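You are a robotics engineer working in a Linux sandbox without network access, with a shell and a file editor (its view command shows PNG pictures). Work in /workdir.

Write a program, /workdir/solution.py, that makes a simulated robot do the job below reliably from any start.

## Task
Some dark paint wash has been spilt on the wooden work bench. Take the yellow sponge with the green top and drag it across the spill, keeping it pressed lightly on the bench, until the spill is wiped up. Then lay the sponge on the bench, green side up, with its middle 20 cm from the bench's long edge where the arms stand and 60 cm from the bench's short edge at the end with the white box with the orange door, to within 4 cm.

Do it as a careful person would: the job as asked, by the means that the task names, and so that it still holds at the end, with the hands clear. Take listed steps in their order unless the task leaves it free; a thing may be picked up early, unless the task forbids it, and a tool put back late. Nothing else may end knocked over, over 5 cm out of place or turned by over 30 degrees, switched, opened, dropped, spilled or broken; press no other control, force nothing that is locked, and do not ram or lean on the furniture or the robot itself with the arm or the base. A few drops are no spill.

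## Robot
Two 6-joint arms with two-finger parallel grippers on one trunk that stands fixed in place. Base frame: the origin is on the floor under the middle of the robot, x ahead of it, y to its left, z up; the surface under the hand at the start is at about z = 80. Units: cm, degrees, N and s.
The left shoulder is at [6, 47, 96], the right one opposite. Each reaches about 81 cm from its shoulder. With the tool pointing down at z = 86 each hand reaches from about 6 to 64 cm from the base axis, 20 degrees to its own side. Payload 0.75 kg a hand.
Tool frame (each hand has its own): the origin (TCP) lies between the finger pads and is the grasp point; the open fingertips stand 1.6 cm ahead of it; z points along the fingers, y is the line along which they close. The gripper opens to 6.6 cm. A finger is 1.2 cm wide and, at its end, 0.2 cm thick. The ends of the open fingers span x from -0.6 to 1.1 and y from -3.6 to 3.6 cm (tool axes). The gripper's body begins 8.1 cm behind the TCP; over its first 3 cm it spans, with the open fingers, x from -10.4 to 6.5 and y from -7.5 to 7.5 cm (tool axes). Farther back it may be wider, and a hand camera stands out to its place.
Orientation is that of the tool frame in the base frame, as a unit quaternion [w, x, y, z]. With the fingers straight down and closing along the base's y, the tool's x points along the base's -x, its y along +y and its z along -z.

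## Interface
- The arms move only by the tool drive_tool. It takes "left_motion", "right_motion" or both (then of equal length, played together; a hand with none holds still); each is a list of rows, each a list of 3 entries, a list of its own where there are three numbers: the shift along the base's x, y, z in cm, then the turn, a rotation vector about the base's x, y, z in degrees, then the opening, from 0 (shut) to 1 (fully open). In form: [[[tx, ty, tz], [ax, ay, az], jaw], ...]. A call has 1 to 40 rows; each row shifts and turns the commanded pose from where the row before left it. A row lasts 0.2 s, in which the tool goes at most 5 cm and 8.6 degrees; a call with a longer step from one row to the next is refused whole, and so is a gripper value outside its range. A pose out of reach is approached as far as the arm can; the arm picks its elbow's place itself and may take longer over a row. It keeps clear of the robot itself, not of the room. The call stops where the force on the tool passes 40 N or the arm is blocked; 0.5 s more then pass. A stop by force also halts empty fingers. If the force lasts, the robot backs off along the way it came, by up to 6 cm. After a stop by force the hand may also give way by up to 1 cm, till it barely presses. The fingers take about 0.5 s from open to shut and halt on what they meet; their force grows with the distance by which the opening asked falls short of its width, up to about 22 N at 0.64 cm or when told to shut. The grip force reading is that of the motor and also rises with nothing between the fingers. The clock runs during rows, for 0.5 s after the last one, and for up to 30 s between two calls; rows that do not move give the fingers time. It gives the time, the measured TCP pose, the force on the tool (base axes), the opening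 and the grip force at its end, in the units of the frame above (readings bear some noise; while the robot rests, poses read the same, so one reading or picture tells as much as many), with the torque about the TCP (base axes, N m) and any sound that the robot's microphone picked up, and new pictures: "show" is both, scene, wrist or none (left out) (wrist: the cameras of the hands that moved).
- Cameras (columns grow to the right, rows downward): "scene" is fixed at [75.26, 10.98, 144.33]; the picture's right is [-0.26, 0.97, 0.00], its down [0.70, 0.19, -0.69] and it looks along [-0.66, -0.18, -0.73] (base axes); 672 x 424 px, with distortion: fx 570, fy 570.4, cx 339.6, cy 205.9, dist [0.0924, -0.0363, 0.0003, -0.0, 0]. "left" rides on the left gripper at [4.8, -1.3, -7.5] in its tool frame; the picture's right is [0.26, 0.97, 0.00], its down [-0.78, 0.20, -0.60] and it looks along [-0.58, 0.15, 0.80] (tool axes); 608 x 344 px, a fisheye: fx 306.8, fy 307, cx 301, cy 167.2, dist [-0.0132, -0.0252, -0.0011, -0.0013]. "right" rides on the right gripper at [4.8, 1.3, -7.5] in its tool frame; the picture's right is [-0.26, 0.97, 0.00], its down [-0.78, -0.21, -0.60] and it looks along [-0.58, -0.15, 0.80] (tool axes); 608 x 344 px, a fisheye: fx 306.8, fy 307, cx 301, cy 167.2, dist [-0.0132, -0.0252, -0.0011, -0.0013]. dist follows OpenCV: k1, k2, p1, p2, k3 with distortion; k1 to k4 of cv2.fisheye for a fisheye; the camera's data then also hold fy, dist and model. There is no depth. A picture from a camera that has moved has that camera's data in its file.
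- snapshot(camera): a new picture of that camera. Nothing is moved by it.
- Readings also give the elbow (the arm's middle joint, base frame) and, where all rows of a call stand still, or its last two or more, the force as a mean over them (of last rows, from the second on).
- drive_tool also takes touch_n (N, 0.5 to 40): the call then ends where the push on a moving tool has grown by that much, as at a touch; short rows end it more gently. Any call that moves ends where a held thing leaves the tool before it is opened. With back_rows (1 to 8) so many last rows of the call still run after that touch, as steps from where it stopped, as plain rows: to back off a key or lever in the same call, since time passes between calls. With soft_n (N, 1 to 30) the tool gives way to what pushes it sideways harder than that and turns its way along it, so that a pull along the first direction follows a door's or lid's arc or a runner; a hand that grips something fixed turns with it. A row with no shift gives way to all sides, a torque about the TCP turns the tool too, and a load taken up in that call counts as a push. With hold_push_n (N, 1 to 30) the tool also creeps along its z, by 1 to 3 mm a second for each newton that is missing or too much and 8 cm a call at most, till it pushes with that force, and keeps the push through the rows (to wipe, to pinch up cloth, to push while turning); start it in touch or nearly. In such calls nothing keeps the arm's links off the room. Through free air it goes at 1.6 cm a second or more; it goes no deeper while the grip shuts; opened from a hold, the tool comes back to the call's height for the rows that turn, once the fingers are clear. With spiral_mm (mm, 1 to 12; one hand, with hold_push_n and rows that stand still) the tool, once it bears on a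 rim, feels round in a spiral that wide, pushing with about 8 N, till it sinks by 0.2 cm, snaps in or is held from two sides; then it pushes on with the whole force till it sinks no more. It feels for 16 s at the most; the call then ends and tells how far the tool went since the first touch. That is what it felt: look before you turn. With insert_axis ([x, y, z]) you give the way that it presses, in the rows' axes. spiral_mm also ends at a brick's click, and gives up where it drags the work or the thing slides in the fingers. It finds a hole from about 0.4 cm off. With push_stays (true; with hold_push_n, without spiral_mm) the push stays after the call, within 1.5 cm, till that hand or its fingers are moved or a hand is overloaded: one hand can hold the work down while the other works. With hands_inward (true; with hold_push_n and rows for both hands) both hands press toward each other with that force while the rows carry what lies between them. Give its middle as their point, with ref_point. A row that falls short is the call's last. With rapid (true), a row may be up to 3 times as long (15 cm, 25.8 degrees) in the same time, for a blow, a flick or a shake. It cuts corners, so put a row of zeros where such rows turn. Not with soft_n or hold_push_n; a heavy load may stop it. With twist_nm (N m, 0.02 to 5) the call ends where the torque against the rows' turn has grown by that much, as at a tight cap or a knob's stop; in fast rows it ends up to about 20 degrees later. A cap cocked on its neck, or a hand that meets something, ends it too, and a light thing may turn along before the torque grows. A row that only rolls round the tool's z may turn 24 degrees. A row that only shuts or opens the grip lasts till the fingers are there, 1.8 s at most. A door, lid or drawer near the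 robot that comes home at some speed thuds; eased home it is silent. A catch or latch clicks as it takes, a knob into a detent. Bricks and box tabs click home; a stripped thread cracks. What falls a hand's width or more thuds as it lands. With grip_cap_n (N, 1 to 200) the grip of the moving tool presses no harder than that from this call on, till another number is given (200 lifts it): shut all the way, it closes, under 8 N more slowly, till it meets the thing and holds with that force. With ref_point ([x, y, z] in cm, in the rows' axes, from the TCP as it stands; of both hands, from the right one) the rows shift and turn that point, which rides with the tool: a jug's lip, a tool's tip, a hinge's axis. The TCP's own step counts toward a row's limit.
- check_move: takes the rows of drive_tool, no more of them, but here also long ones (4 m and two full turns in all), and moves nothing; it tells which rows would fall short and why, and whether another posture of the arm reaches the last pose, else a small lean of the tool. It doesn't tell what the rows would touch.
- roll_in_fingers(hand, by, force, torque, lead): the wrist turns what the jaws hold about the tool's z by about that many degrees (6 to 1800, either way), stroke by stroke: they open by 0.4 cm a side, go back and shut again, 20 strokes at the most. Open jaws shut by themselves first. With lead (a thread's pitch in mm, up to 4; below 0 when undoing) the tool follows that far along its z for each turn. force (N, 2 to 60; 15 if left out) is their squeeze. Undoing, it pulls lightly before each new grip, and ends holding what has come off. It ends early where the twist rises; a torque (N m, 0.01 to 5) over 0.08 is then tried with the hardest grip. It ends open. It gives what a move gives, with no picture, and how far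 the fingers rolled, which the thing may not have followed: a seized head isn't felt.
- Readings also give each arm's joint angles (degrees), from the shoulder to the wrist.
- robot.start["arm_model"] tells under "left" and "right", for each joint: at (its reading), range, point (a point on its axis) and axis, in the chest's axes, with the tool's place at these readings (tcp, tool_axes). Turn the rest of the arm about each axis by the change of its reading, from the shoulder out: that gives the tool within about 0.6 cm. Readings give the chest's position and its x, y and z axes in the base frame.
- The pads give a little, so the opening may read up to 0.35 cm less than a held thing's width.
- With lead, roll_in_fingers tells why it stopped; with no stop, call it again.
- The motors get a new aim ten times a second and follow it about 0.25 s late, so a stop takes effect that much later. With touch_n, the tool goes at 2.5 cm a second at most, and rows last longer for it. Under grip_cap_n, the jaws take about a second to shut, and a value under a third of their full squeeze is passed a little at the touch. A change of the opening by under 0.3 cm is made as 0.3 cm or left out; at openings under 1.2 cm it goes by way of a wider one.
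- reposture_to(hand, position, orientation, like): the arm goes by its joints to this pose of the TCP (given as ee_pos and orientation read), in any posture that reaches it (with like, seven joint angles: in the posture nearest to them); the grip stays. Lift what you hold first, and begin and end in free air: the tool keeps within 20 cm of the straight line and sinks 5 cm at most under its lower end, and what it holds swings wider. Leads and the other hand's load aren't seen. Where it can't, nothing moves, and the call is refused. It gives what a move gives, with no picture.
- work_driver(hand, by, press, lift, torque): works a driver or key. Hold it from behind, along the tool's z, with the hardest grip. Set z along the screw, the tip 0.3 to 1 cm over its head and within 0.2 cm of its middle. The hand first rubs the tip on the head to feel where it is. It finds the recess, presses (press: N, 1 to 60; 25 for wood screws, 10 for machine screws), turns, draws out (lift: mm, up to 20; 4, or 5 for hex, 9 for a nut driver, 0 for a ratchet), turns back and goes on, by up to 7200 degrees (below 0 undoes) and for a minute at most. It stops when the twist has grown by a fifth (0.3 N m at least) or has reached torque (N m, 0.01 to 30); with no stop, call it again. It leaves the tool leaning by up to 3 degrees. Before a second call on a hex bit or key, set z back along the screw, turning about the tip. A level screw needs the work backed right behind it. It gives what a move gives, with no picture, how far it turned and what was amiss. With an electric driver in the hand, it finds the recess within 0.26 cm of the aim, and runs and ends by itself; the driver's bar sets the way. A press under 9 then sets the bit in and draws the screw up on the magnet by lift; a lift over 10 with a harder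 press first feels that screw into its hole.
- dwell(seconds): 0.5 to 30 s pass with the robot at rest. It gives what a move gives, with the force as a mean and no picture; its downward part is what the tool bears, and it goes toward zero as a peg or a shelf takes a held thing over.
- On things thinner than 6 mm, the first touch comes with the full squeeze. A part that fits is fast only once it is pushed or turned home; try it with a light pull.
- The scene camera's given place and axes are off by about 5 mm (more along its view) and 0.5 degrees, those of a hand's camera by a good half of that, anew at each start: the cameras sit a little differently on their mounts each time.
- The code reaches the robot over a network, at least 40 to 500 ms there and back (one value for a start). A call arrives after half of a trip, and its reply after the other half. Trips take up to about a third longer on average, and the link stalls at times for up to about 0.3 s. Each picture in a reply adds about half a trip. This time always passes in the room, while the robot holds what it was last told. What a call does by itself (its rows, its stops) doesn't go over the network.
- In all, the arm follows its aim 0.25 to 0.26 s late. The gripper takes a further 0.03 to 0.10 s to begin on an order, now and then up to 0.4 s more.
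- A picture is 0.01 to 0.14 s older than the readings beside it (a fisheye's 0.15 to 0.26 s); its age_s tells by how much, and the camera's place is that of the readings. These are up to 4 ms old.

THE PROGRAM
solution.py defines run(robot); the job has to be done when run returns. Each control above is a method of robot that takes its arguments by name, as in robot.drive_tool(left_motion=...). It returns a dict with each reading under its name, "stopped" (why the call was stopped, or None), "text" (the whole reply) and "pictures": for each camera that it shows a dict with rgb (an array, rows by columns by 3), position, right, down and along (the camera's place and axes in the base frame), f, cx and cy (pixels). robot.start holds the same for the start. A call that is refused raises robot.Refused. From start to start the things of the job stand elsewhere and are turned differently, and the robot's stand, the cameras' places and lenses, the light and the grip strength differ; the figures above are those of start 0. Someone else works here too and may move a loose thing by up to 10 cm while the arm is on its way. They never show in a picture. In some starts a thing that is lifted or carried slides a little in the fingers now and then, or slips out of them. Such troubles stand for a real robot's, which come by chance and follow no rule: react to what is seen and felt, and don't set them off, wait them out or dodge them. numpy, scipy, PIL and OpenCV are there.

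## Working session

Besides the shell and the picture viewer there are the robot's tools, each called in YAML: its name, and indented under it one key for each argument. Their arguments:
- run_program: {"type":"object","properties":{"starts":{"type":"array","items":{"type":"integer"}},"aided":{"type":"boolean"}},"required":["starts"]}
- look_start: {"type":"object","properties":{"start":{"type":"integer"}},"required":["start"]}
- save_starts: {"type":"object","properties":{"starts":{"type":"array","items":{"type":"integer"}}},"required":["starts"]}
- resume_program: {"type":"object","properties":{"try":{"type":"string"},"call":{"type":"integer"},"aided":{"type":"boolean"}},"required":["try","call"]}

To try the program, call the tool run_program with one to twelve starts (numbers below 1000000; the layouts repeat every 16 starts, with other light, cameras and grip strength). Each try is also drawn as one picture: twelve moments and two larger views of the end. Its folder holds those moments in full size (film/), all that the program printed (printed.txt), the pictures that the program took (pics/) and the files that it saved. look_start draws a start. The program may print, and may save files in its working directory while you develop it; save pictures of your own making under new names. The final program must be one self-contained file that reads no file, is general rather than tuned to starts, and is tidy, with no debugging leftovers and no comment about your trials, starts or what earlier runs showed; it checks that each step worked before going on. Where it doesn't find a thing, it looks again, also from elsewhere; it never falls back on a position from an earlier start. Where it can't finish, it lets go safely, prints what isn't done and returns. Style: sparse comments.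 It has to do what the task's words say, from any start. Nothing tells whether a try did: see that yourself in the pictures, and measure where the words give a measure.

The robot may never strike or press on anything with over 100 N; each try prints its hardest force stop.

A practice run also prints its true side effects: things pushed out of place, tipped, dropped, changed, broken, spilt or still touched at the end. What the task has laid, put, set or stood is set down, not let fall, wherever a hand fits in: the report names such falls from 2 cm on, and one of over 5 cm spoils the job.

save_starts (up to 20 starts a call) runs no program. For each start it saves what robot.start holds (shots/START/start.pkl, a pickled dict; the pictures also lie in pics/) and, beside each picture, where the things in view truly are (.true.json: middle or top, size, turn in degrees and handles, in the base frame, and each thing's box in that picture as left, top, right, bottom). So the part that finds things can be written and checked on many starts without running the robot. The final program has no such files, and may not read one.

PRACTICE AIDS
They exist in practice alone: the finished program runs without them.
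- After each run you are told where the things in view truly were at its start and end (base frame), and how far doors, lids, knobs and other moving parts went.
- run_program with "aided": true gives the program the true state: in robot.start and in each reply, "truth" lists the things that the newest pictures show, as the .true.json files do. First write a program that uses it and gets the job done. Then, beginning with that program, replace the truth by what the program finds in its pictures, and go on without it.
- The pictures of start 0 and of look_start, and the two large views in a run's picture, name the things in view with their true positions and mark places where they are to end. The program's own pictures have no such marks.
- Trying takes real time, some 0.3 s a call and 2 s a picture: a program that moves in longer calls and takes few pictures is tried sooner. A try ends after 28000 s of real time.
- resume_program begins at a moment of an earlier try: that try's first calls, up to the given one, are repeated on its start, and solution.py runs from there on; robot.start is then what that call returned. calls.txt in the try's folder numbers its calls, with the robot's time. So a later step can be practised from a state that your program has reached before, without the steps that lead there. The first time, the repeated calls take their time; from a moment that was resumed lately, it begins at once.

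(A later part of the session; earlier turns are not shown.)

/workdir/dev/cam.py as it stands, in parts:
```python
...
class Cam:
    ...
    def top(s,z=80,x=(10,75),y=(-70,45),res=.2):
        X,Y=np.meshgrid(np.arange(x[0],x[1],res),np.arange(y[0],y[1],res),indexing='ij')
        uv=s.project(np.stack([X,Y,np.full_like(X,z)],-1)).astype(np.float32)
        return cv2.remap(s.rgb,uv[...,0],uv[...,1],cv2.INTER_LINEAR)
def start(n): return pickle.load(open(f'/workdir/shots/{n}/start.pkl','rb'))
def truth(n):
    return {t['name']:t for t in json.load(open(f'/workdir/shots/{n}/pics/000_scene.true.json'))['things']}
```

```bash
cd /workdir; ls; ls dev; cat dev/p_cam.py dev/p_sponge.py
```

```text
dev
pics
runs
shots
solution.py
start0
cam.py
dbg.py
e1.py
e2.py
e3.py
e4.py
e5.py
kin.py
lib0.py
m.jpg
m.png
mont.py
ov2.py
ov_left0.jpg
ov_left1.jpg
ov_right0.jpg
ov_right1.jpg
ov_scene0.jpg
ov_scene1.jpg
overview.py
p_cam.py
p_hand.py
p_sponge.py
t1.py
t2.py
t3.py
t4.py
top_right.jpg
top_scene.jpg
tops.py
z.py
import cv2
import numpy as np
from scipy import ndimage
from scipy.optimize import least_squares
from scipy.spatial.transform import Rotation as Rot

BENCH_Z = 80.0
SPONGE_HALF = np.array([4.71, 3.21])
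SPONGE_HEIGHT = 3.2
SPONGE_TOP = BENCH_Z + SPONGE_HEIGHT
PAD_THICKNESS = 0.66
PAD_CORNER = 0.8
TIP = np.array([0.8, 3.35, 1.6])


def heading(deg):
    return np.array([np.cos(np.radians(deg)), np.sin(np.radians(deg))])


def bearing(v):
    return float(np.degrees(np.arctan2(v[1], v[0])))


def wrap(deg, period=360.0):
    return (deg + period / 2) % period - period / 2


class View:
    """A picture with its camera model."""

    def __init__(self, picture, hand=None):
        self.rgb = picture["rgb"]
        self.hand = hand
        self.pos = np.array(picture["position"], float)
        u, _, vt = np.linalg.svd(np.array([picture[k] for k in ("right", "down", "along")], float))
        self.axes = u @ vt
        self.focal = np.array([picture["f"], picture.get("fy", picture["f"])], float)
        self.centre = np.array([picture["cx"], picture["cy"]], float)
        k = np.array(picture.get("dist", [0.0] * 5), float)
        self.angles = np.linspace(0, 1.3, 400)
        if picture.get("model") == "fisheye":
            t = self.angles
            self.radii = t * (1 + k[0] * t**2 + k[1] * t**4 + k[2] * t**6 + k[3] * t**8)
        else:
            self.angles *= 0.65
            t = np.tan(self.angles)
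            self.radii = t * (1 + k[0] * t**2 + k[1] * t**4 + k[4] * t**6)
        self.radii = np.maximum.accumulate(self.radii)

    def project(self, points):
        q = (np.asarray(points, float) - self.pos) @ self.axes.T
        r = np.hypot(q[..., 0], q[..., 1]) + 1e-9
        radius = np.interp(np.arctan2(r, q[..., 2]), self.angles, self.radii, right=10.0)
        return q[..., :2] * (radius / r)[..., None] * self.focal + self.centre

    def rays(self, pixels):
        q = (np.asarray(pixels, float) - self.centre) / self.focal
        r = np.hypot(q[..., 0], q[..., 1]) + 1e-9
        angle = np.interp(r, self.radii, self.angles)
        local = np.concatenate([q * (np.sin(angle) / r)[..., None], np.cos(angle)[..., None]], -1)
        return local @ self.axes

    def on_plane(self, pixels, z):
        return cut(self.pos, self.rays(pixels), z)


def cut(origin, rays, z):
    """Where rays meet the level z; rays that never do end far away."""
    return origin[:2] + rays[..., :2] * ((z - origin[2]) / np.minimum(rays[..., 2], -1e-3))[..., None]


def box_distance(points, half, corner=0.0):
    q = np.abs(points) - half + corner
    return np.linalg.norm(np.maximum(q, 0), axis=-1) + np.minimum(q.max(-1), 0) - corner


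def green_mask(rgb):
    r, g, b = cv2.GaussianBlur(rgb.astype(np.float32), (0, 0), 1.0).transpose(2, 0, 1)
    mask = (g - r > 0.09 * g + 3) & (g - b > 0.06 * g + 2)
    mask = cv2.morphologyEx(mask.astype(np.uint8), cv2.MORPH_OPEN, np.ones((3, 3), np.uint8))
    return ndimage.binary_fill_holes(mask)


def sample(image, pixels):
    return ndimage.map_coordinates(image, [pixels[..., 1], pixels[..., 0]], order=1, mode="nearest")


def in_picture(view, pixels, margin=2):
    size = np.array(view.rgb.shape[1::-1])
    return ((pixels > margin) & (pixels < size - 1 - margin)).all(-1)


def find_mount_error(view, tcp, rot):
    """Shift of a hand camera (tool axes) that puts the open fingertips where they are seen."""
    grey = np.log(cv2.GaussianBlur(view.rgb[..., 1].astype(np.float32), (0, 0), 1.0) + 20)
    step = 0.02
    xs, ys = np.arange(-1.4, 2.4, step), np.arange(1.8, 5.8, step)
    run = np.arange(4, 38)
    tips = []
    for sign in (-1, 1):
        x, y = np.meshgrid(xs, sign * ys, indexing="ij")
        local = np.stack([x, y, np.full_like(x, TIP[2])], -1)
        patch = ndimage.gaussian_filter(sample(grey, view.project(tcp + local @ rot.as_matrix().T)), 1.5)
        up, out = np.gradient(patch)
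        inner = np.sort([np.roll(-out, i, 0) for i in run], 0)[:24].mean(0)
        upper = np.sort([np.roll(up, (round(0.25 * i), -i), (0, 1)) for i in run], 0)[:24].mean(0)
        score = (np.maximum(inner, 0) * np.maximum(upper, 0))[40:, :-40]
        i, j = np.unravel_index(score.argmax(), score.shape)
        if score[i, j] < 0.02**2:
            return None
        tips.append(local[i + 40, j])
    scale = 2 * TIP[1] / (tips[1][1] - tips[0][1])
    if abs(scale - 1) > 0.12 or abs(tips[1][0] - tips[0][0]) > 0.2:
        return None
    camera = rot.inv().apply(view.pos - tcp)
    return TIP * [1, 0, 1] - scale * (np.mean(tips, 0) - camera) - camera


def behind_fingers(view, pixels):
    """Which pixels of a hand camera lie on or next to its fingers."""
    if view.hand is None:
        return np.zeros(pixels.shape[:-1], bool)
    tcp, rot, gap = view.hand
    origin = rot.inv().apply(view.pos - tcp)
    rays = view.rays(pixels) @ rot.as_matrix()
    p = origin + rays * ((TIP[2] - origin[2]) / np.maximum(rays[..., 2:], 1e-3))
    x, out = p[..., 0] - TIP[0], np.abs(p[..., 1]) - gap / 2
    slope = np.where(p[..., 1] * origin[1] > 0, 0.3, 0.55)
    return (x < 0.25 - 0.17 * np.maximum(out, 0)) & (out > -0.2 + slope * np.maximum(-x - 1.2, 0))


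def pad_outline(view, mask):
    """Points on the free rim of the green pad, and the outward directions there."""
    contours, _ = cv2.findContours(mask.astype(np.uint8), cv2.RETR_EXTERNAL, cv2.CHAIN_APPROX_NONE)
    rim = np.vstack([ndimage.gaussian_filter1d(c[:, 0].astype(float), 3, axis=0, mode="wrap") for c in contours])
    tangent = np.roll(rim, -1, 0) - np.roll(rim, 1, 0)
    normal = tangent[:, ::-1] * [-1, 1] / (np.linalg.norm(tangent, axis=1, keepdims=True) + 1e-9)
    keep = slice(None, None, max(1, len(rim) // 140))
    rim, normal = rim[keep], normal[keep]
    steps = np.arange(-3, 8.1, 0.5)
    red = cv2.GaussianBlur(view.rgb[..., 0].astype(np.float32), (0, 0), 0.9)
    profile = sample(red, rim[:, None] + steps[:, None] * normal[:, None])
    rise = profile[:, 2:] - profile[:, :-2]
    points = rim + normal * steps[1:-1][rise.argmax(1)][:, None]
    outside, inside = sample(red, points + 2.5 * normal), sample(red, points - 2.5 * normal)
    free = (outside > 1.3 * inside + 15) & (outside > 70)
    free &= in_picture(view, points) & in_picture(view, rim) & ~behind_fingers(view, points)
    return points[free], normal[free]


class Sighting:
    """The sponge as one camera sees it. For a hand camera, rise and tilt tell how the hand truly stands."""

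    def __init__(self, params):
        self.xy, self.yaw, self.rise = params[:2], float(params[2]), float(params[3])
        self.tilt = Rot.from_rotvec([params[4], params[5], 0], degrees=True)


def find_sponge(view, tilt_sd=4.0):
    green = green_mask(view.rgb)
    labels, count = ndimage.label(green)
    blobs = []
    for k, box in enumerate(ndimage.find_objects(labels), 1):
        rows, cols = np.nonzero(labels[box] == k)
        if len(rows) < 60:
            continue
        flat = view.on_plane(np.stack([cols + box[1].start, rows + box[0].start], -1), SPONGE_TOP)
        centre, area = flat.mean(0), cv2.contourArea(cv2.convexHull(flat.astype(np.float32)))
        if 10 < centre[0] < 70 and abs(centre[1]) < 65 and area < 150:
            blobs.append((area, k, centre))
    if not blobs or max(blobs)[0] < 12:
        return None
    centre = max(blobs)[2]
    mask = np.isin(labels, [k for _, k, c in blobs if np.linalg.norm(c - centre) < 6])
    points, normal = pad_outline(view, mask)
    if len(points) < 25:
        return None
    rays = view.rays(points)
    per_pixel = np.linalg.norm(view.on_plane(points + normal, SPONGE_TOP) - view.on_plane(points, SPONGE_TOP), axis=1)
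    sigma = np.hypot(per_pixel, 0.04)
    pivot = view.pos if view.hand is None else view.hand[0]
    prior = np.array([0.2, 0.3, 0.3] if view.hand is None else [1.0, tilt_sd, tilt_sd])

    def rig(p):
        tilt = Rot.from_rotvec([p[4], p[5], 0], degrees=True).as_matrix()
        return pivot + tilt @ (view.pos - pivot) + [0, 0, p[3]], tilt

    def axes(p):
        return np.array([heading(p[2]), heading(p[2] + 90)])

    def on_pad(p):
        origin, tilt = rig(p)
        return np.array([(cut(origin, rays @ tilt.T, SPONGE_TOP - d) - p[:2]) @ axes(p).T for d in (0.1, PAD_THICKNESS)])

    def errors(p):
        return box_distance(on_pad(p), SPONGE_HALF, PAD_CORNER).min(0) / sigma

    def residuals(p):
        e = errors(p)
        return np.concatenate([np.sign(e) * np.sqrt(2 * np.log1p(e**2 / 2)), 2 * p[3:] / prior])

    grid = np.stack(np.meshgrid(np.linspace(-1, 1, 12), np.linspace(-1, 1, 8)), -1).reshape(-1, 2) * (SPONGE_HALF - 0.7)

    def misfit(p):
        origin, tilt = rig(p)
        top = np.column_stack([p[:2] + grid @ axes(p), np.full(len(grid), SPONGE_TOP)])
        pixels = view.project(view.pos + (top - origin) @ tilt)
        bare = in_picture(view, pixels) & (sample(view.rgb[..., 0], pixels) > 140) & (sample(green * 1.0, pixels) < 0.5)
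        return bare.mean() * 2 + (np.abs(errors(p)) > 2.5).mean()

    flat = view.on_plane(points, SPONGE_TOP)
    seeds = []
    for yaw in np.arange(0, 180, 7.5):
        frame = axes([0, 0, yaw])
        local = flat @ frame.T
        low, high = np.percentile(local, 3, 0) + SPONGE_HALF, np.percentile(local, 97, 0) - SPONGE_HALF
        for a in (low[0], high[0]):
            for b in (low[1], high[1]):
                seeds.append(np.array([*(np.array([a, b]) @ frame), yaw, 0, 0, 0]))
    seeds.sort(key=lambda p: np.minimum(np.abs(errors(p)) * sigma, 1.0).mean() + misfit(p) * 0.2)
    fits = [least_squares(residuals, p, x_scale=[1, 1, 10, 1, 5, 5], max_nfev=40) for p in seeds[:4]]
    best = min(fits, key=lambda f: f.cost / len(points) + misfit(f.x))
    straight = np.abs(on_pad(best.x)[0][np.abs(errors(best.x)) < 2]) < SPONGE_HALF - 1.2 * PAD_CORNER
    if misfit(best.x) > 0.35 or straight.sum(0).min() < 5:
        return None
    return Sighting(best.x)
```

```bash
cd /workdir; cat dev/p_hand.py dev/dbg.py dev/e5.py; cat dev/mont.py dev/cam.py; ls runs/009_start3/pics
```

```text
DOWN = Rot.from_matrix(np.diag([-1.0, 1.0, -1.0]))


def attitude(yaw, lean=0.0, roll=0.0):
    """Tool orientation: fingers down, tipped forward along the heading yaw by lean."""
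    return Rot.from_euler("ZXY", [yaw, roll, -lean], degrees=True) * DOWN


def angles(rot):
    yaw, roll, pitch = (rot * DOWN.inv()).as_euler("ZXY", degrees=True)
    return np.array([yaw, -pitch, roll])


class Rig:
    def __init__(self, robot):
        self.robot = robot
        self.state = robot.start
        self.hands = {side: Hand(self, side) for side in ("left", "right")}

    def drive(self, **arguments):
        self.state = self.robot.drive_tool(**arguments)
        return self.state

    def scene(self):
        return View(self.robot.snapshot(camera="scene")["pictures"]["scene"])


class Hand:
    def __init__(self, rig, side):
        self.rig, self.side = rig, side
        self.sign = 1 if side == "left" else -1
        self.shoulder = np.array(rig.state["arm_model"][side]["point"][1]) + rig.state["chest position"]
        self.jaw = 1.0
        self.mounts = []

    def read(self, name):
        return np.array(self.rig.state[f"{self.side}_{name}"], float)

    @property
    def pos(self):
        return self.read("ee_pos")

    @property
    def rot(self):
        return Rot.from_quat(np.roll(self.read("orientation"), -1))

    @property
    def gap(self):
        return float(self.read("finger_gap"))

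    def rows(self, shift, turn, speed):
        count = max(1, int(np.ceil(max(np.linalg.norm(shift) / speed, np.linalg.norm(turn) / 7.0))))
        return [[(np.array(shift, float) / count).tolist(), (np.array(turn, float) / count).tolist(), self.jaw]] * count

    def play(self, rows, **options):
        for i in range(0, len(rows), 40):
            stopped = self.rig.drive(**{f"{self.side}_motion": rows[i:i + 40]}, **options)["stopped"]
            if stopped:
                return stopped
        return None

    def shift(self, shift=(0, 0, 0), turn=(0, 0, 0), speed=3.0, **options):
        return self.play(self.rows(shift, turn, speed), **options)

    def error(self, pos, rot):
        return np.array(pos, float) - self.pos, (rot * self.rot.inv()).as_rotvec(degrees=True)

    def go(self, pos, rot, within=0.5, tries=3, speed=3.0):
        """The joints lag and stick, so what the readings say is missing gets added on."""
        for _ in range(tries):
            shift, turn = self.error(pos, rot)
            if np.linalg.norm(shift) < within and np.linalg.norm(turn) < 1 + 3 * within:
                return True
            if self.shift(shift, turn, speed):
                return False
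        return np.linalg.norm(self.error(pos, rot)[0]) < within

    def grip(self, jaw, **options):
        self.jaw = jaw
        self.play(self.rows((0, 0, 0), (0, 0, 0), 1) * 5, **options)

    def look(self):
        picture = self.rig.robot.snapshot(camera=self.side)["pictures"][self.side]
        view = View(picture, (self.pos, self.rot, self.gap))
        if self.gap > 6.55 and len(self.mounts) < 7:
            mount = find_mount_error(view, self.pos, self.rot)
            if mount is not None:
                self.mounts.append(mount)
        if self.mounts:
            view.pos += self.rot.apply(np.median(self.mounts, 0))
        return view


import pickle
np.set_printoptions(precision=2,suppress=True,linewidth=220)
class Spy:
    def __init__(s,robot): s.r=robot; s.start=robot.start; s.Refused=robot.Refused; s.log=[('start',{},robot.start)]; s.truth=None; s.verbose=True; s.n=0; s.see(robot.start)
    def see(s,r):
        for t in r.get('truth') or []:
            if t['name']=='sponge': s.truth=t
    def __getattr__(s,name):
        f=getattr(s.r,name)
        def g(**kw):
            r=f(**kw); s.n+=1; s.log.append((name,kw,r)); s.see(r)
            if s.verbose and name=='drive_tool':
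                for k in ('left','right'):
                    if k+'_motion' in kw:
                        m=kw[k+'_motion']
                        print(f"  #{s.n} {r['time_s']:.0f}s {k[0]} d",np.sum([x[0] for x in m],0),'p',np.array(r[k+'_ee_pos']),angles(Rot.from_quat(np.roll(r[k+'_orientation'],-1))).round(1),'F',r[k+'_force'],'g',r[k+'_finger_gap'],r[k+'_gripper_force'],r['stopped'] or '')
            return r
        return g
    def save(s): pickle.dump(s.log,open('log.pkl','wb'))
    def tr(s): return s.truth and (s.truth['centre'],s.truth['yaw'],s.truth['tilt'])
def show(tag,seen,robot):
    print(tag,seen and (seen.xy,round(seen.yaw,1),round(seen.rise,2),seen.tilt.as_rotvec(degrees=True)[:2]),'truth',robot.tr())
def pose_for(seen,yaw,lean,low,roll,across,height):
    """toe of the low finger at across (from the sponge's middle, toward the push) and height over its top"""
    rot=attitude(yaw,lean,-low*roll)
    toe=np.array([0.6,low*3.33,1.6])
    p=np.array([*(seen.xy-low*heading(yaw+90)*across),SPONGE_TOP+height-seen.rise])
    return p-rot.apply(toe),seen.tilt.inv()*rot
def where(L,seen,yaw,low):
    out=[]
    for s in (low,-low):
        p=L.pos+(seen.tilt*L.rot).apply([0.6,s*3.33,1.6])
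        out.append([(p[:2]-seen.xy)@heading(yaw),-low*(p[:2]-seen.xy)@heading(yaw+90),p[2]+seen.rise-SPONGE_TOP])
    return np.array(out).ravel()
def run(robot):
    robot=Spy(robot)
    try: trial(robot)
    finally: robot.save()
def trial(robot):
    rig=Rig(robot); L,Rr=rig.hands['left'],rig.hands['right']
    Rr.go([30,-35,100],attitude(0),tries=1)
    seen=find_sponge(rig.scene()); show('scene',seen,robot)
    lean=25
    radial=bearing(seen.xy-L.shoulder[:2])
    yaw=radial+wrap(seen.yaw-radial,180)
    low=(1 if wrap(yaw-radial)>0 else -1)
    robot.verbose=False
    for roll,across,h in ((0,-3.3,8),(14,-4.4,3),(14,-4.2,1)):
        p,rot=pose_for(seen,yaw,lean,low,roll,across,h)
        L.go(p,rot,within=0.5 if h>2 else 0.25,tries=2,speed=2)
        s=find_sponge(L.look())
        seen=s or seen; yaw+=wrap(seen.yaw-yaw,180)
    L.go(*pose_for(seen,yaw,lean,low,14,-4.0,-0.8),within=.25,tries=2,speed=.6)
    for roll,across,h in ((14,-3.2,-.8),(13,-2.6,-.8),(9,-2.3,-.8),(5,-2.0,-.8),(1,-1.8,-.9)):
        L.go(*pose_for(seen,yaw,lean,low,roll,across,h),within=.01,tries=1,speed=.3)
    s=find_sponge(L.look(),8); print('rel',where(L,s,yaw,low),robot.tr())
    L.go(*pose_for(s,yaw,lean,low,0,-3.3,-2.1),within=.3,tries=2,speed=.5)
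    robot.verbose=True
    z0=L.pos[2]
    L.grip(0.0); L.look(); print(robot.tr())
    L.go(L.pos+[0,0,3],L.rot,tries=2)
    print('RESUME',robot.n)
    spill=np.array([38.5,-7.5]); sh=L.shoulder[:2]; r=np.linalg.norm(spill-sh); a=bearing(spill-sh)
    def pose(rr,t,z):
        aa=a+np.degrees(t/r)
        return np.array([*(sh+rr*heading(aa)),z]),(Rot.from_euler('z',aa-radial,degrees=True)*seen.tilt.inv()*Rot.from_euler('z',radial-aa,degrees=True))*attitude(aa,lean)
    L.go(*pose(r-2,-9,z0+3),tries=3,speed=2); rig.scene(); L.look(); print(robot.tr())
    for i in range(8):
        L.shift([0,0,-.6],speed=.6); rig.scene(); print(robot.tr())
        if robot.truth['centre'][2]<81.65: break
    for i in range(2):
        L.shift([0,0,-.4],speed=.6); rig.scene(); print(robot.tr())
    def stroke(rr,t0,t1,**kw):
        rows=[]; p0,r0=pose(rr,t0,0)
        for t in np.linspace(t0,t1,int(abs(t1-t0)/1.)+1)[1:]:
            p,q=pose(rr,t,0); rows+=L.rows(p-p0,(q*r0.inv()).as_rotvec(degrees=True),2); p0,r0=p,q
        L.play(rows,**kw); rig.scene(); L.look(); print(robot.tr())
    stroke(r-2,-9,-2); stroke(r-2,-2,6); stroke(r-2,6,-9)
    L.shift([*(4*heading(a-8)),0],speed=1); rig.scene(); print(robot.tr())
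    stroke(r+2,-9,5,hold_push_n=3,insert_axis=[0,0,-1]); print(rig.state['text'])
    stroke(r+2,5,-9,hold_push_n=3,insert_axis=[0,0,-1])
    L.go(L.pos+[0,0,3],L.rot,tries=2)
    L.go([41,10,z0+3],attitude(-46,lean),tries=2); rig.scene(); L.look()
    Rr.go([33,-12,100],attitude(0),tries=1); Rr.look()
import sys,cv2,numpy as np
# mont.py out cols scale files...
out,cols,sc=sys.argv[1],int(sys.argv[2]),float(sys.argv[3])
L=[]
for f in sys.argv[4:]:
    im=cv2.imread(f); im=cv2.resize(im,None,fx=sc,fy=sc,interpolation=cv2.INTER_AREA if sc<1 else cv2.INTER_CUBIC)
    cv2.putText(im,f.split('/')[-1][:-4],(5,16),0,0.55,(0,0,255),2); L.append(im)
h=max(i.shape[0] for i in L); w=max(i.shape[1] for i in L)
L=[np.pad(i,((0,h-i.shape[0]),(0,w-i.shape[1]),(0,0))) for i in L]
while len(L)%cols: L.append(np.zeros_like(L[0]))
cv2.imwrite(out,np.vstack([np.hstack(L[i:i+cols]) for i in range(0,len(L),cols)]),[cv2.IMWRITE_JPEG_QUALITY,90])
import numpy as np, cv2, pickle, json
class Cam:
    def __init__(s,p):
        s.rgb=p.get('rgb'); s.pos=np.array(p['position'],float)
        R=np.array([p['right'],p['down'],p['along']],float)
        u,_,v=np.linalg.svd(R); s.R=u@v
        s.K=np.array([[p['f'],0,p['cx']],[0,p.get('fy',p['f']),p['cy']],[0,0,1.]])
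        s.d=np.array(p['dist'],float); s.fish=p['model']=='fisheye'
    def project(s,P):
        q=(np.asarray(P,float)-s.pos)@s.R.T
        x,y,z=q[...,0],q[...,1],q[...,2]
        if s.fish:
            r=np.hypot(x,y)+1e-9; t=np.arctan2(r,z); k=s.d
            td=t*(1+k[0]*t**2+k[1]*t**4+k[2]*t**6+k[3]*t**8)
            a,b=x/r*td,y/r*td; ok=t<1.25
        else:
            ok=z>1; z=np.maximum(z,1); x,y=x/z,y/z; r2=x*x+y*y; k=s.d; ok&=r2<1.2
            g=1+k[0]*r2+k[1]*r2**2+k[4]*r2**3
            a=x*g+2*k[2]*x*y+k[3]*(r2+2*x*x); b=y*g+k[2]*(r2+2*y*y)+2*k[3]*x*y
        uv=np.stack([a*s.K[0,0]+s.K[0,2],b*s.K[1,1]+s.K[1,2]],-1)
        uv[~ok]=-1e3
        return uv
    def top(s,z=80,x=(10,75),y=(-70,45),res=.2):
        X,Y=np.meshgrid(np.arange(x[0],x[1],res),np.arange(y[0],y[1],res),indexing='ij')
        uv=s.project(np.stack([X,Y,np.full_like(X,z)],-1)).astype(np.float32)
        return cv2.remap(s.rgb,uv[...,0],uv[...,1],cv2.INTER_LINEAR)
def start(n): return pickle.load(open(f'/workdir/shots/{n}/start.pkl','rb'))
def truth(n):
    return {t['name']:t for t in json.load(open(f'/workdir/shots/{n}/pics/000_scene.true.json'))['things']}
000_left.json
000_left.png
000_right.json
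000_right.png
000_scene.json
000_scene.png
002_scene.json
002_scene.png
005_left.json
005_left.png
008_left.json
008_left.png
011_left.json
011_left.png
020_left.json
020_left.png
025_left.json
025_left.png
032_scene.json
032_scene.png
033_left.json
033_left.png
035_scene.json
035_scene.png
037_scene.json
037_scene.png
039_scene.json
039_scene.png
041_scene.json
041_scene.png
043_scene.json
043_scene.png
045_scene.json
045_scene.png
047_scene.json
047_scene.png
049_scene.json
049_scene.png
050_left.json
050_left.png
052_scene.json
052_scene.png
053_left.json
053_left.png
055_scene.json
055_scene.png
056_left.json
056_left.png
058_scene.json
058_scene.png
060_scene.json
060_scene.png
061_left.json
061_left.png
063_scene.json
063_scene.png
064_left.json
064_left.png
070_scene.json
070_scene.png
071_left.json
071_left.png
073_right.json
073_right.png
```

```bash
cd /workdir; P=runs/009_start3/pics; python dev/mont.py dev/m.jpg 3 0.9 $P/002_scene.png $P/047_scene.png $P/049_scene.png $P/052_scene.png $P/055_scene.png $P/058_scene.png $P/060_scene.png $P/063_scene.png $P/070_scene.png; python dev/mont.py dev/m2.jpg 3 1 $P/033_left.png $P/050_left.png $P/053_left.png $P/056_left.png $P/061_left.png $P/064_left.png $P/071_left.png $P/000_right.png $P/073_right.png; cat runs/009_start3/printed.txt | tail -60
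```

```text
  #20 27s l d [0. 0. 0.] p [36.74 15.13 83.14] [-9.9 25.4 -3.7] F [-0.3, -0.3, 3.7] g 3.38 20.9 
([37.5, 15.5, 81.6], -11.0, 0)
  #22 28s l d [0. 0. 3.] p [36.35 15.68 84.19] [-9.4 23.5 -2.6] F [-1.4, 0.0, -10.3] g 3.25 20.9 
  #23 30s l d [ 0.39 -0.55  1.95] p [36.75 15.23 85.97] [-9.6 25.1 -3.5] F [0.9, 1.1, -9.6] g 3.25 20.3 
RESUME 23
  #24 33s l d [ -7.05 -24.93   0.19] p [ 30.1  -10.04  87.4 ] [-67.5  29.3  -3.9] F [-9.2, 20.2, -0.3] g 3.25 20.8 
  #25 34s l d [-0.4   0.34 -1.24] p [ 29.85 -10.    86.69] [-67.6  28.6  -2.4] F [1.5, -2.3, 5.5] g 3.25 21.0 
  #26 35s l d [-0.15  0.3  -0.53] p [29.7  -9.64 86.05] [-67.6  27.8  -1.9] F [1.0, 0.0, 3.4] g 3.25 20.6 
([30.1, -9.2, 83.9], -69.0, 1)
  #29 37s l d [ 0.   0.  -0.6] p [29.66 -9.58 85.61] [-67.6  27.6  -1.8] F [1.6, -2.7, 4.9] g 3.25 20.8 
([30.1, -9.2, 83.4], -69.0, 1)
  #31 39s l d [ 0.   0.  -0.6] p [29.63 -9.53 85.05] [-67.6  27.6  -1.8] F [2.0, -3.5, 5.3] g 3.25 20.3 
([30.0, -9.1, 82.9], -69.0, 1)
  #33 40s l d [ 0.   0.  -0.6] p [29.62 -9.53 84.39] [-67.6  27.5  -1.8] F [1.0, -3.7, 6.0] g 3.25 21.1 
([30.0, -9.1, 82.3], -69.0, 1)
  #35 42s l d [ 0.   0.  -0.6] p [29.6  -9.47 83.89] [-67.6  27.7  -1.8] F [1.5, -4.2, 4.7] g 3.25 20.6 
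([30.0, -9.1, 81.7], -69.0, 1)
  #37 44s l d [ 0.   0.  -0.6] p [29.65 -9.59 83.75] [-67.5  27.9  -1.8] F [-1.2, 2.1, 11.0] g 3.25 20.9 
([30.0, -9.2, 81.6], -69.0, 1)
  #39 45s l d [ 0.   0.  -0.4] p [29.68 -9.66 83.74] [-67.6  28.3  -1.9] F [0.3, 2.2, 12.0] g 3.25 20.8 
([30.1, -9.3, 81.6], -69.0, 1)
  #41 47s l d [ 0.   0.  -0.4] p [29.74 -9.85 83.74] [-67.6  28.9  -1.9] F [0.9, 0.5, 16.3] g 3.25 21.0 
([30.1, -9.5, 81.6], -69.0, 0)
  #43 50s l d [6.1  2.95 0.  ] p [34.48 -7.68 83.54] [-62.4  29.3  -2.3] F [-5.6, -2.7, 11.1] g 3.27 21.6 
([34.8, -7.4, 81.6], -64.0, 0)
  #46 53s l d [6.52 4.17 0.  ] p [41.22 -3.6  83.31] [-55.1  29.2  -2.4] F [-6.9, 0.0, 10.2] g 3.27 21.2 
([41.4, -3.4, 81.6], -57.0, 0)
  #49 58s l d [-12.62  -7.13   0.  ] p [30.75 -9.37 83.13] [-66.9  28.8  -1.4] F [6.7, -4.0, 10.9] g 3.27 21.8 
([31.1, -8.9, 81.6], -68.0, 0)
  #52 61s l d [ 1.55 -3.69  0.  ] p [ 31.12 -13.18  83.05] [-67.5  28.5  -1.9] F [-8.4, 23.0, 7.9] g 3.25 20.3 
([31.5, -12.7, 81.6], -69.0, 0)
  #54 65s l d [12.61  6.99  0.  ] p [42.71 -7.01 82.78] [-55.9  28.3  -2.3] F [-11.2, 8.3, 6.5] g 3.25 21.5 
([43.0, -6.6, 81.6], -57.0, 0)
time_s: 64.8
left_ee_pos: [42.71, -7.01, 82.78]
left_orientation: [0.207, 0.45, 0.859, -0.132]
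left_force: [-11.2, 8.3, 6.5]
left_wrist_torque: [0.13, -0.09, 0.05]
left_finger_gap: 3.25
left_gripper_force: 21.5
left_joint angles: [55.1, 52.1, 0.0, 56.1, 3.5, 43.6, -2.1]
left_elbow: [21.72, 24.6, 109.72]
right_ee_pos: [29.82, -35.12, 100.62]
right_orientation: [0.001, 0.001, 1.0, 0.004]
right_force: [1.6, 1.9, -0.1]
right_wrist_torque: [-0.04, -0.02, -0.01]
right_finger_gap: 6.6
right_gripper_force: 0.2
right_joint angles: [26.1, -16.6, 0.0, 117.9, 0.5, 78.5, 26.1]
right_elbow: [3.4, -48.3, 126.38]
left joints allow a turn about the tool's z of: [170.0, -170.0]
chest position: [0.0, -0.01, 96.0]
chest axes: [[1.0, 0.0, 0.0002], [0.0, 1.0, 0.0], [-0.0002, 0.0, 1.0]]
  #57 70s l d [-12.61  -6.99   0.  ] p [ 32.37 -12.9   82.68] [-66.5  28.7  -1.3] F [8.1, -8.7, 9.4] g 3.3 22.1 
([32.8, -12.4, 81.6], -68.0, 0)
  #60 72s l d [0. 0. 3.] p [ 31.2  -12.56  82.7 ] [-67.1  25.9  -1.7] F [0.7, 2.6, -5.3] g 3.25 20.9 
  #61 73s l d [ 1.17 -0.34  2.98] p [ 31.84 -13.    84.66] [-66.8  27.3  -1.7] F [0.5, 0.5, -8.6] g 3.25 20.9 
  #62 76s l d [ 9.16 23.    1.5 ] p [41.06  9.52 88.12] [-46.4  26.2   0.3] F [11.5, -12.9, -3.7] g 3.25 21.3 
  #63 77s l d [-0.06  0.48 -1.96] p [41.14  9.84 87.71] [-46.   26.8  -0.1] F [3.6, -4.9, 4.0] g 3.25 21.0 
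  #66 80s r d [ 3.18 23.13 -0.64] p [ 32.92 -12.35  99.97] [ 0.2  0.3 -0. ] F [-9.7, -14.1, -5.8] g 6.6 0.2 
```

View /workdir/dev/m.jpg

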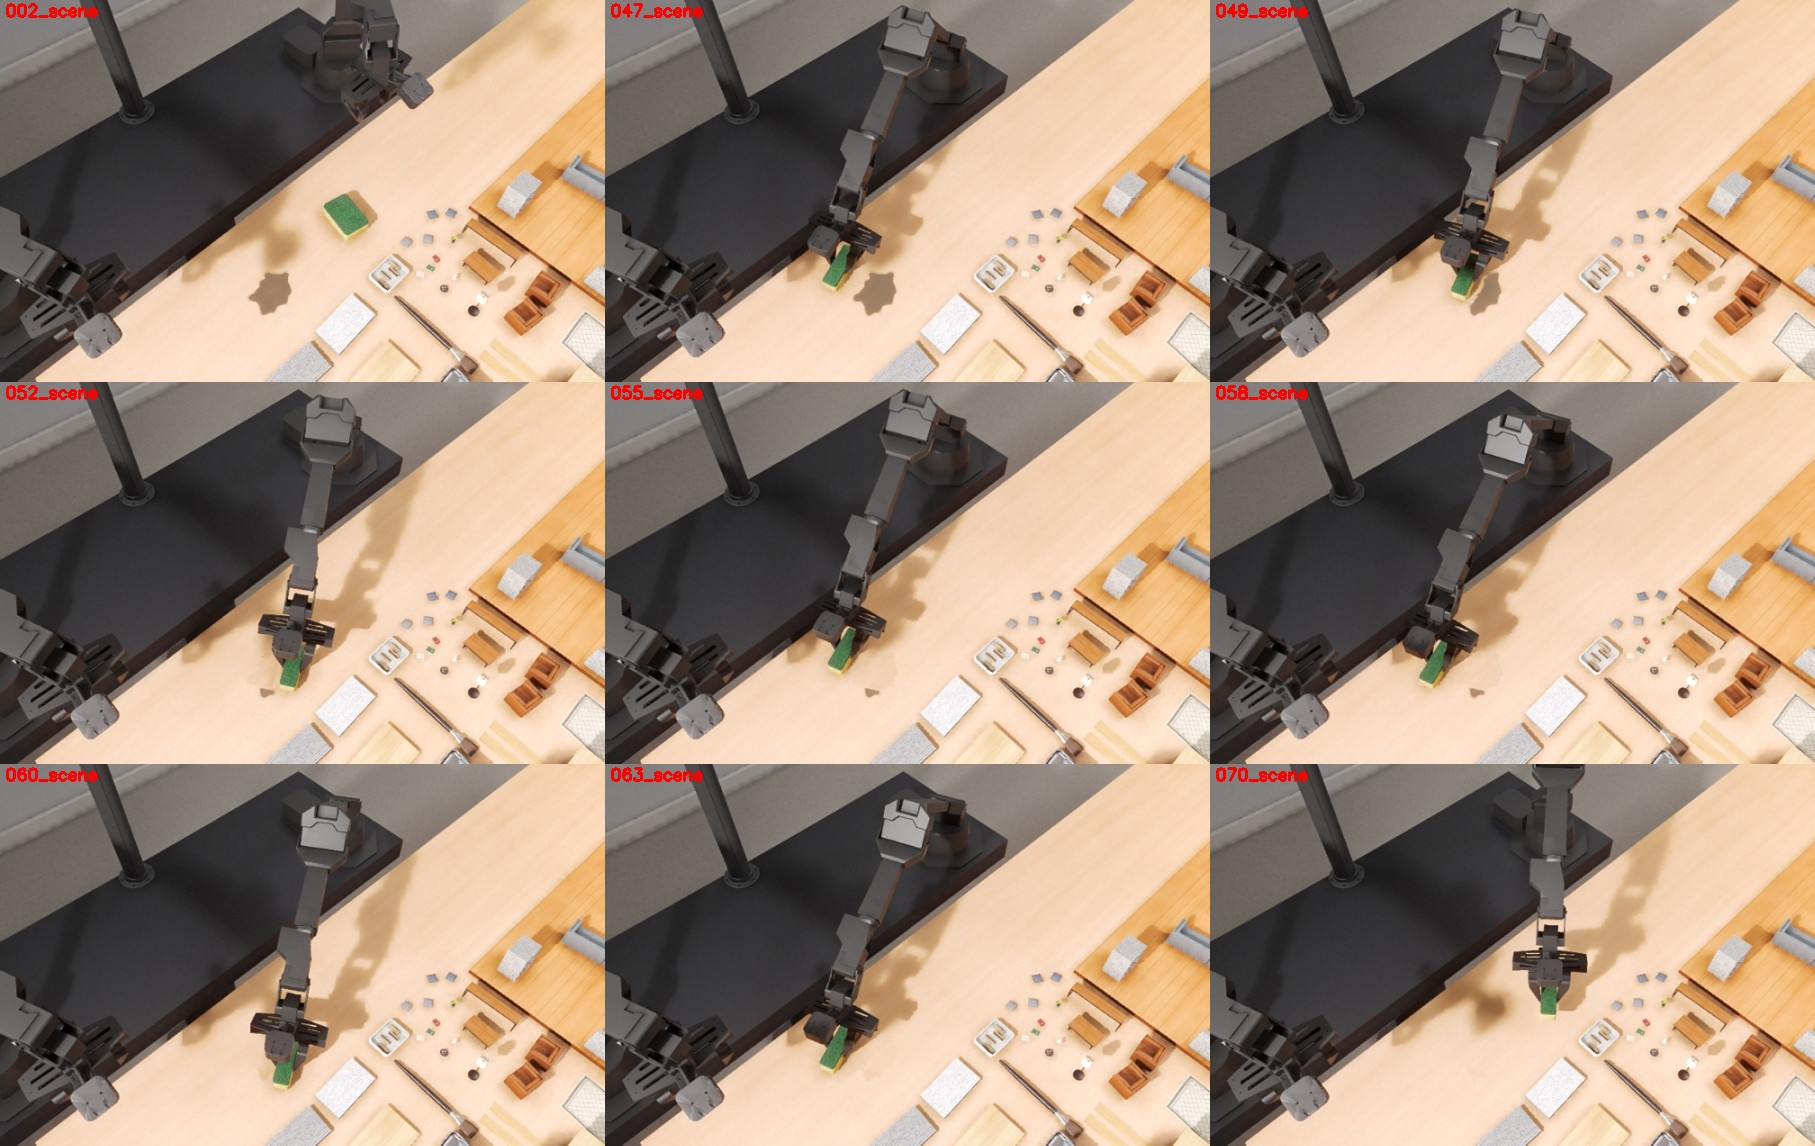

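View /workdir/dev/m2.jpg

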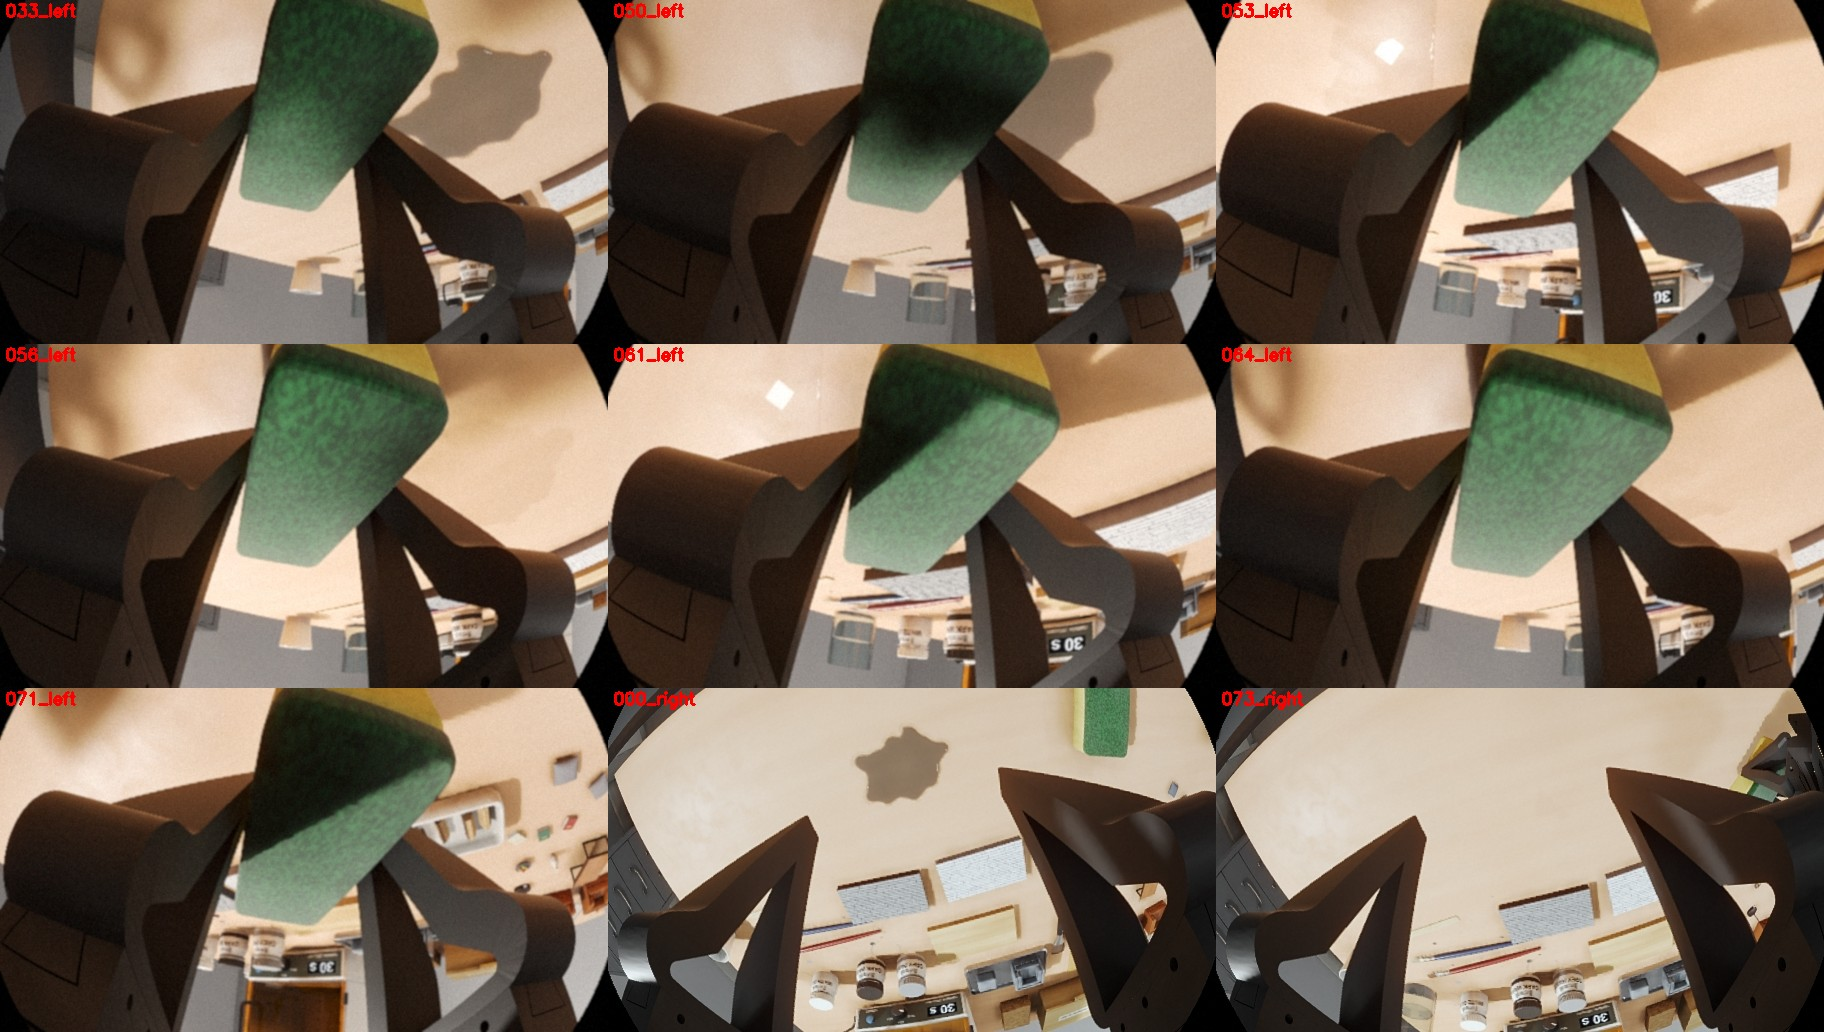

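```bash
cd /workdir; cat dev/tops.py; cat > dev/tops2.py <<'E'
import sys; sys.path.insert(0,'dev')
from cam import *
which=sys.argv[1]; ns=[int(a) for a in sys.argv[3:]]
L=[]
for n in ns:
    s=start(n); c=Cam(s['pictures'][which]); t=truth(n)
    im=c.top(80,(10,66),(-66,40),.25)[::-1,::-1].copy()
    im=cv2.cvtColor(im,cv2.COLOR_RGB2BGR)
    cv2.putText(im,str(n),(5,16),0,0.55,(0,0,255),2); L.append(im)
while len(L)%4: L.append(L[0]*0)
cv2.imwrite(sys.argv[2],np.vstack([np.hstack(L[i:i+4]) for i in range(0,len(L),4)]),[cv2.IMWRITE_JPEG_QUALITY,92])
E
python dev/tops2.py scene dev/m.jpg $(seq 0 23); python dev/tops2.py right dev/m2.jpg $(seq 0 23)
```

```text
import sys; sys.path.insert(0,'dev')
from cam import *
for c in ('scene','right'):
    L=[]
    for n in range(16):
        d=start(n); t=truth(n); im=Cam(d['pictures'][c]).top(res=.25)[:,:,::-1].copy()
        sx,sy=t['bench front strip']['top'][:2]
        px=lambda x,y:(int((y+70)*4),int((x-10)*4))
        cv2.line(im,px(sx-14,sy-115),px(sx-14,45),(0,0,255),1); cv2.line(im,px(sx-14,sy-115),px(75,sy-115),(0,0,255),1)
        cv2.circle(im,px(sx+6,sy-55),16,(255,0,0),1)
        cv2.circle(im,px(6,47),60*4,(0,160,0),1);cv2.circle(im,px(6,47),70*4,(0,255,0),1);cv2.circle(im,px(6,-47),60*4,(160,0,160),1);cv2.circle(im,px(6,-47),70*4,(255,0,255),1)
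        cv2.putText(im,str(n),(5,25),0,0.9,(0,0,255),2)
        L.append(im)
    cv2.imwrite(f'dev/top_{c}.jpg',np.vstack([np.hstack(L[i*4:i*4+4]) for i in range(4)]))
```

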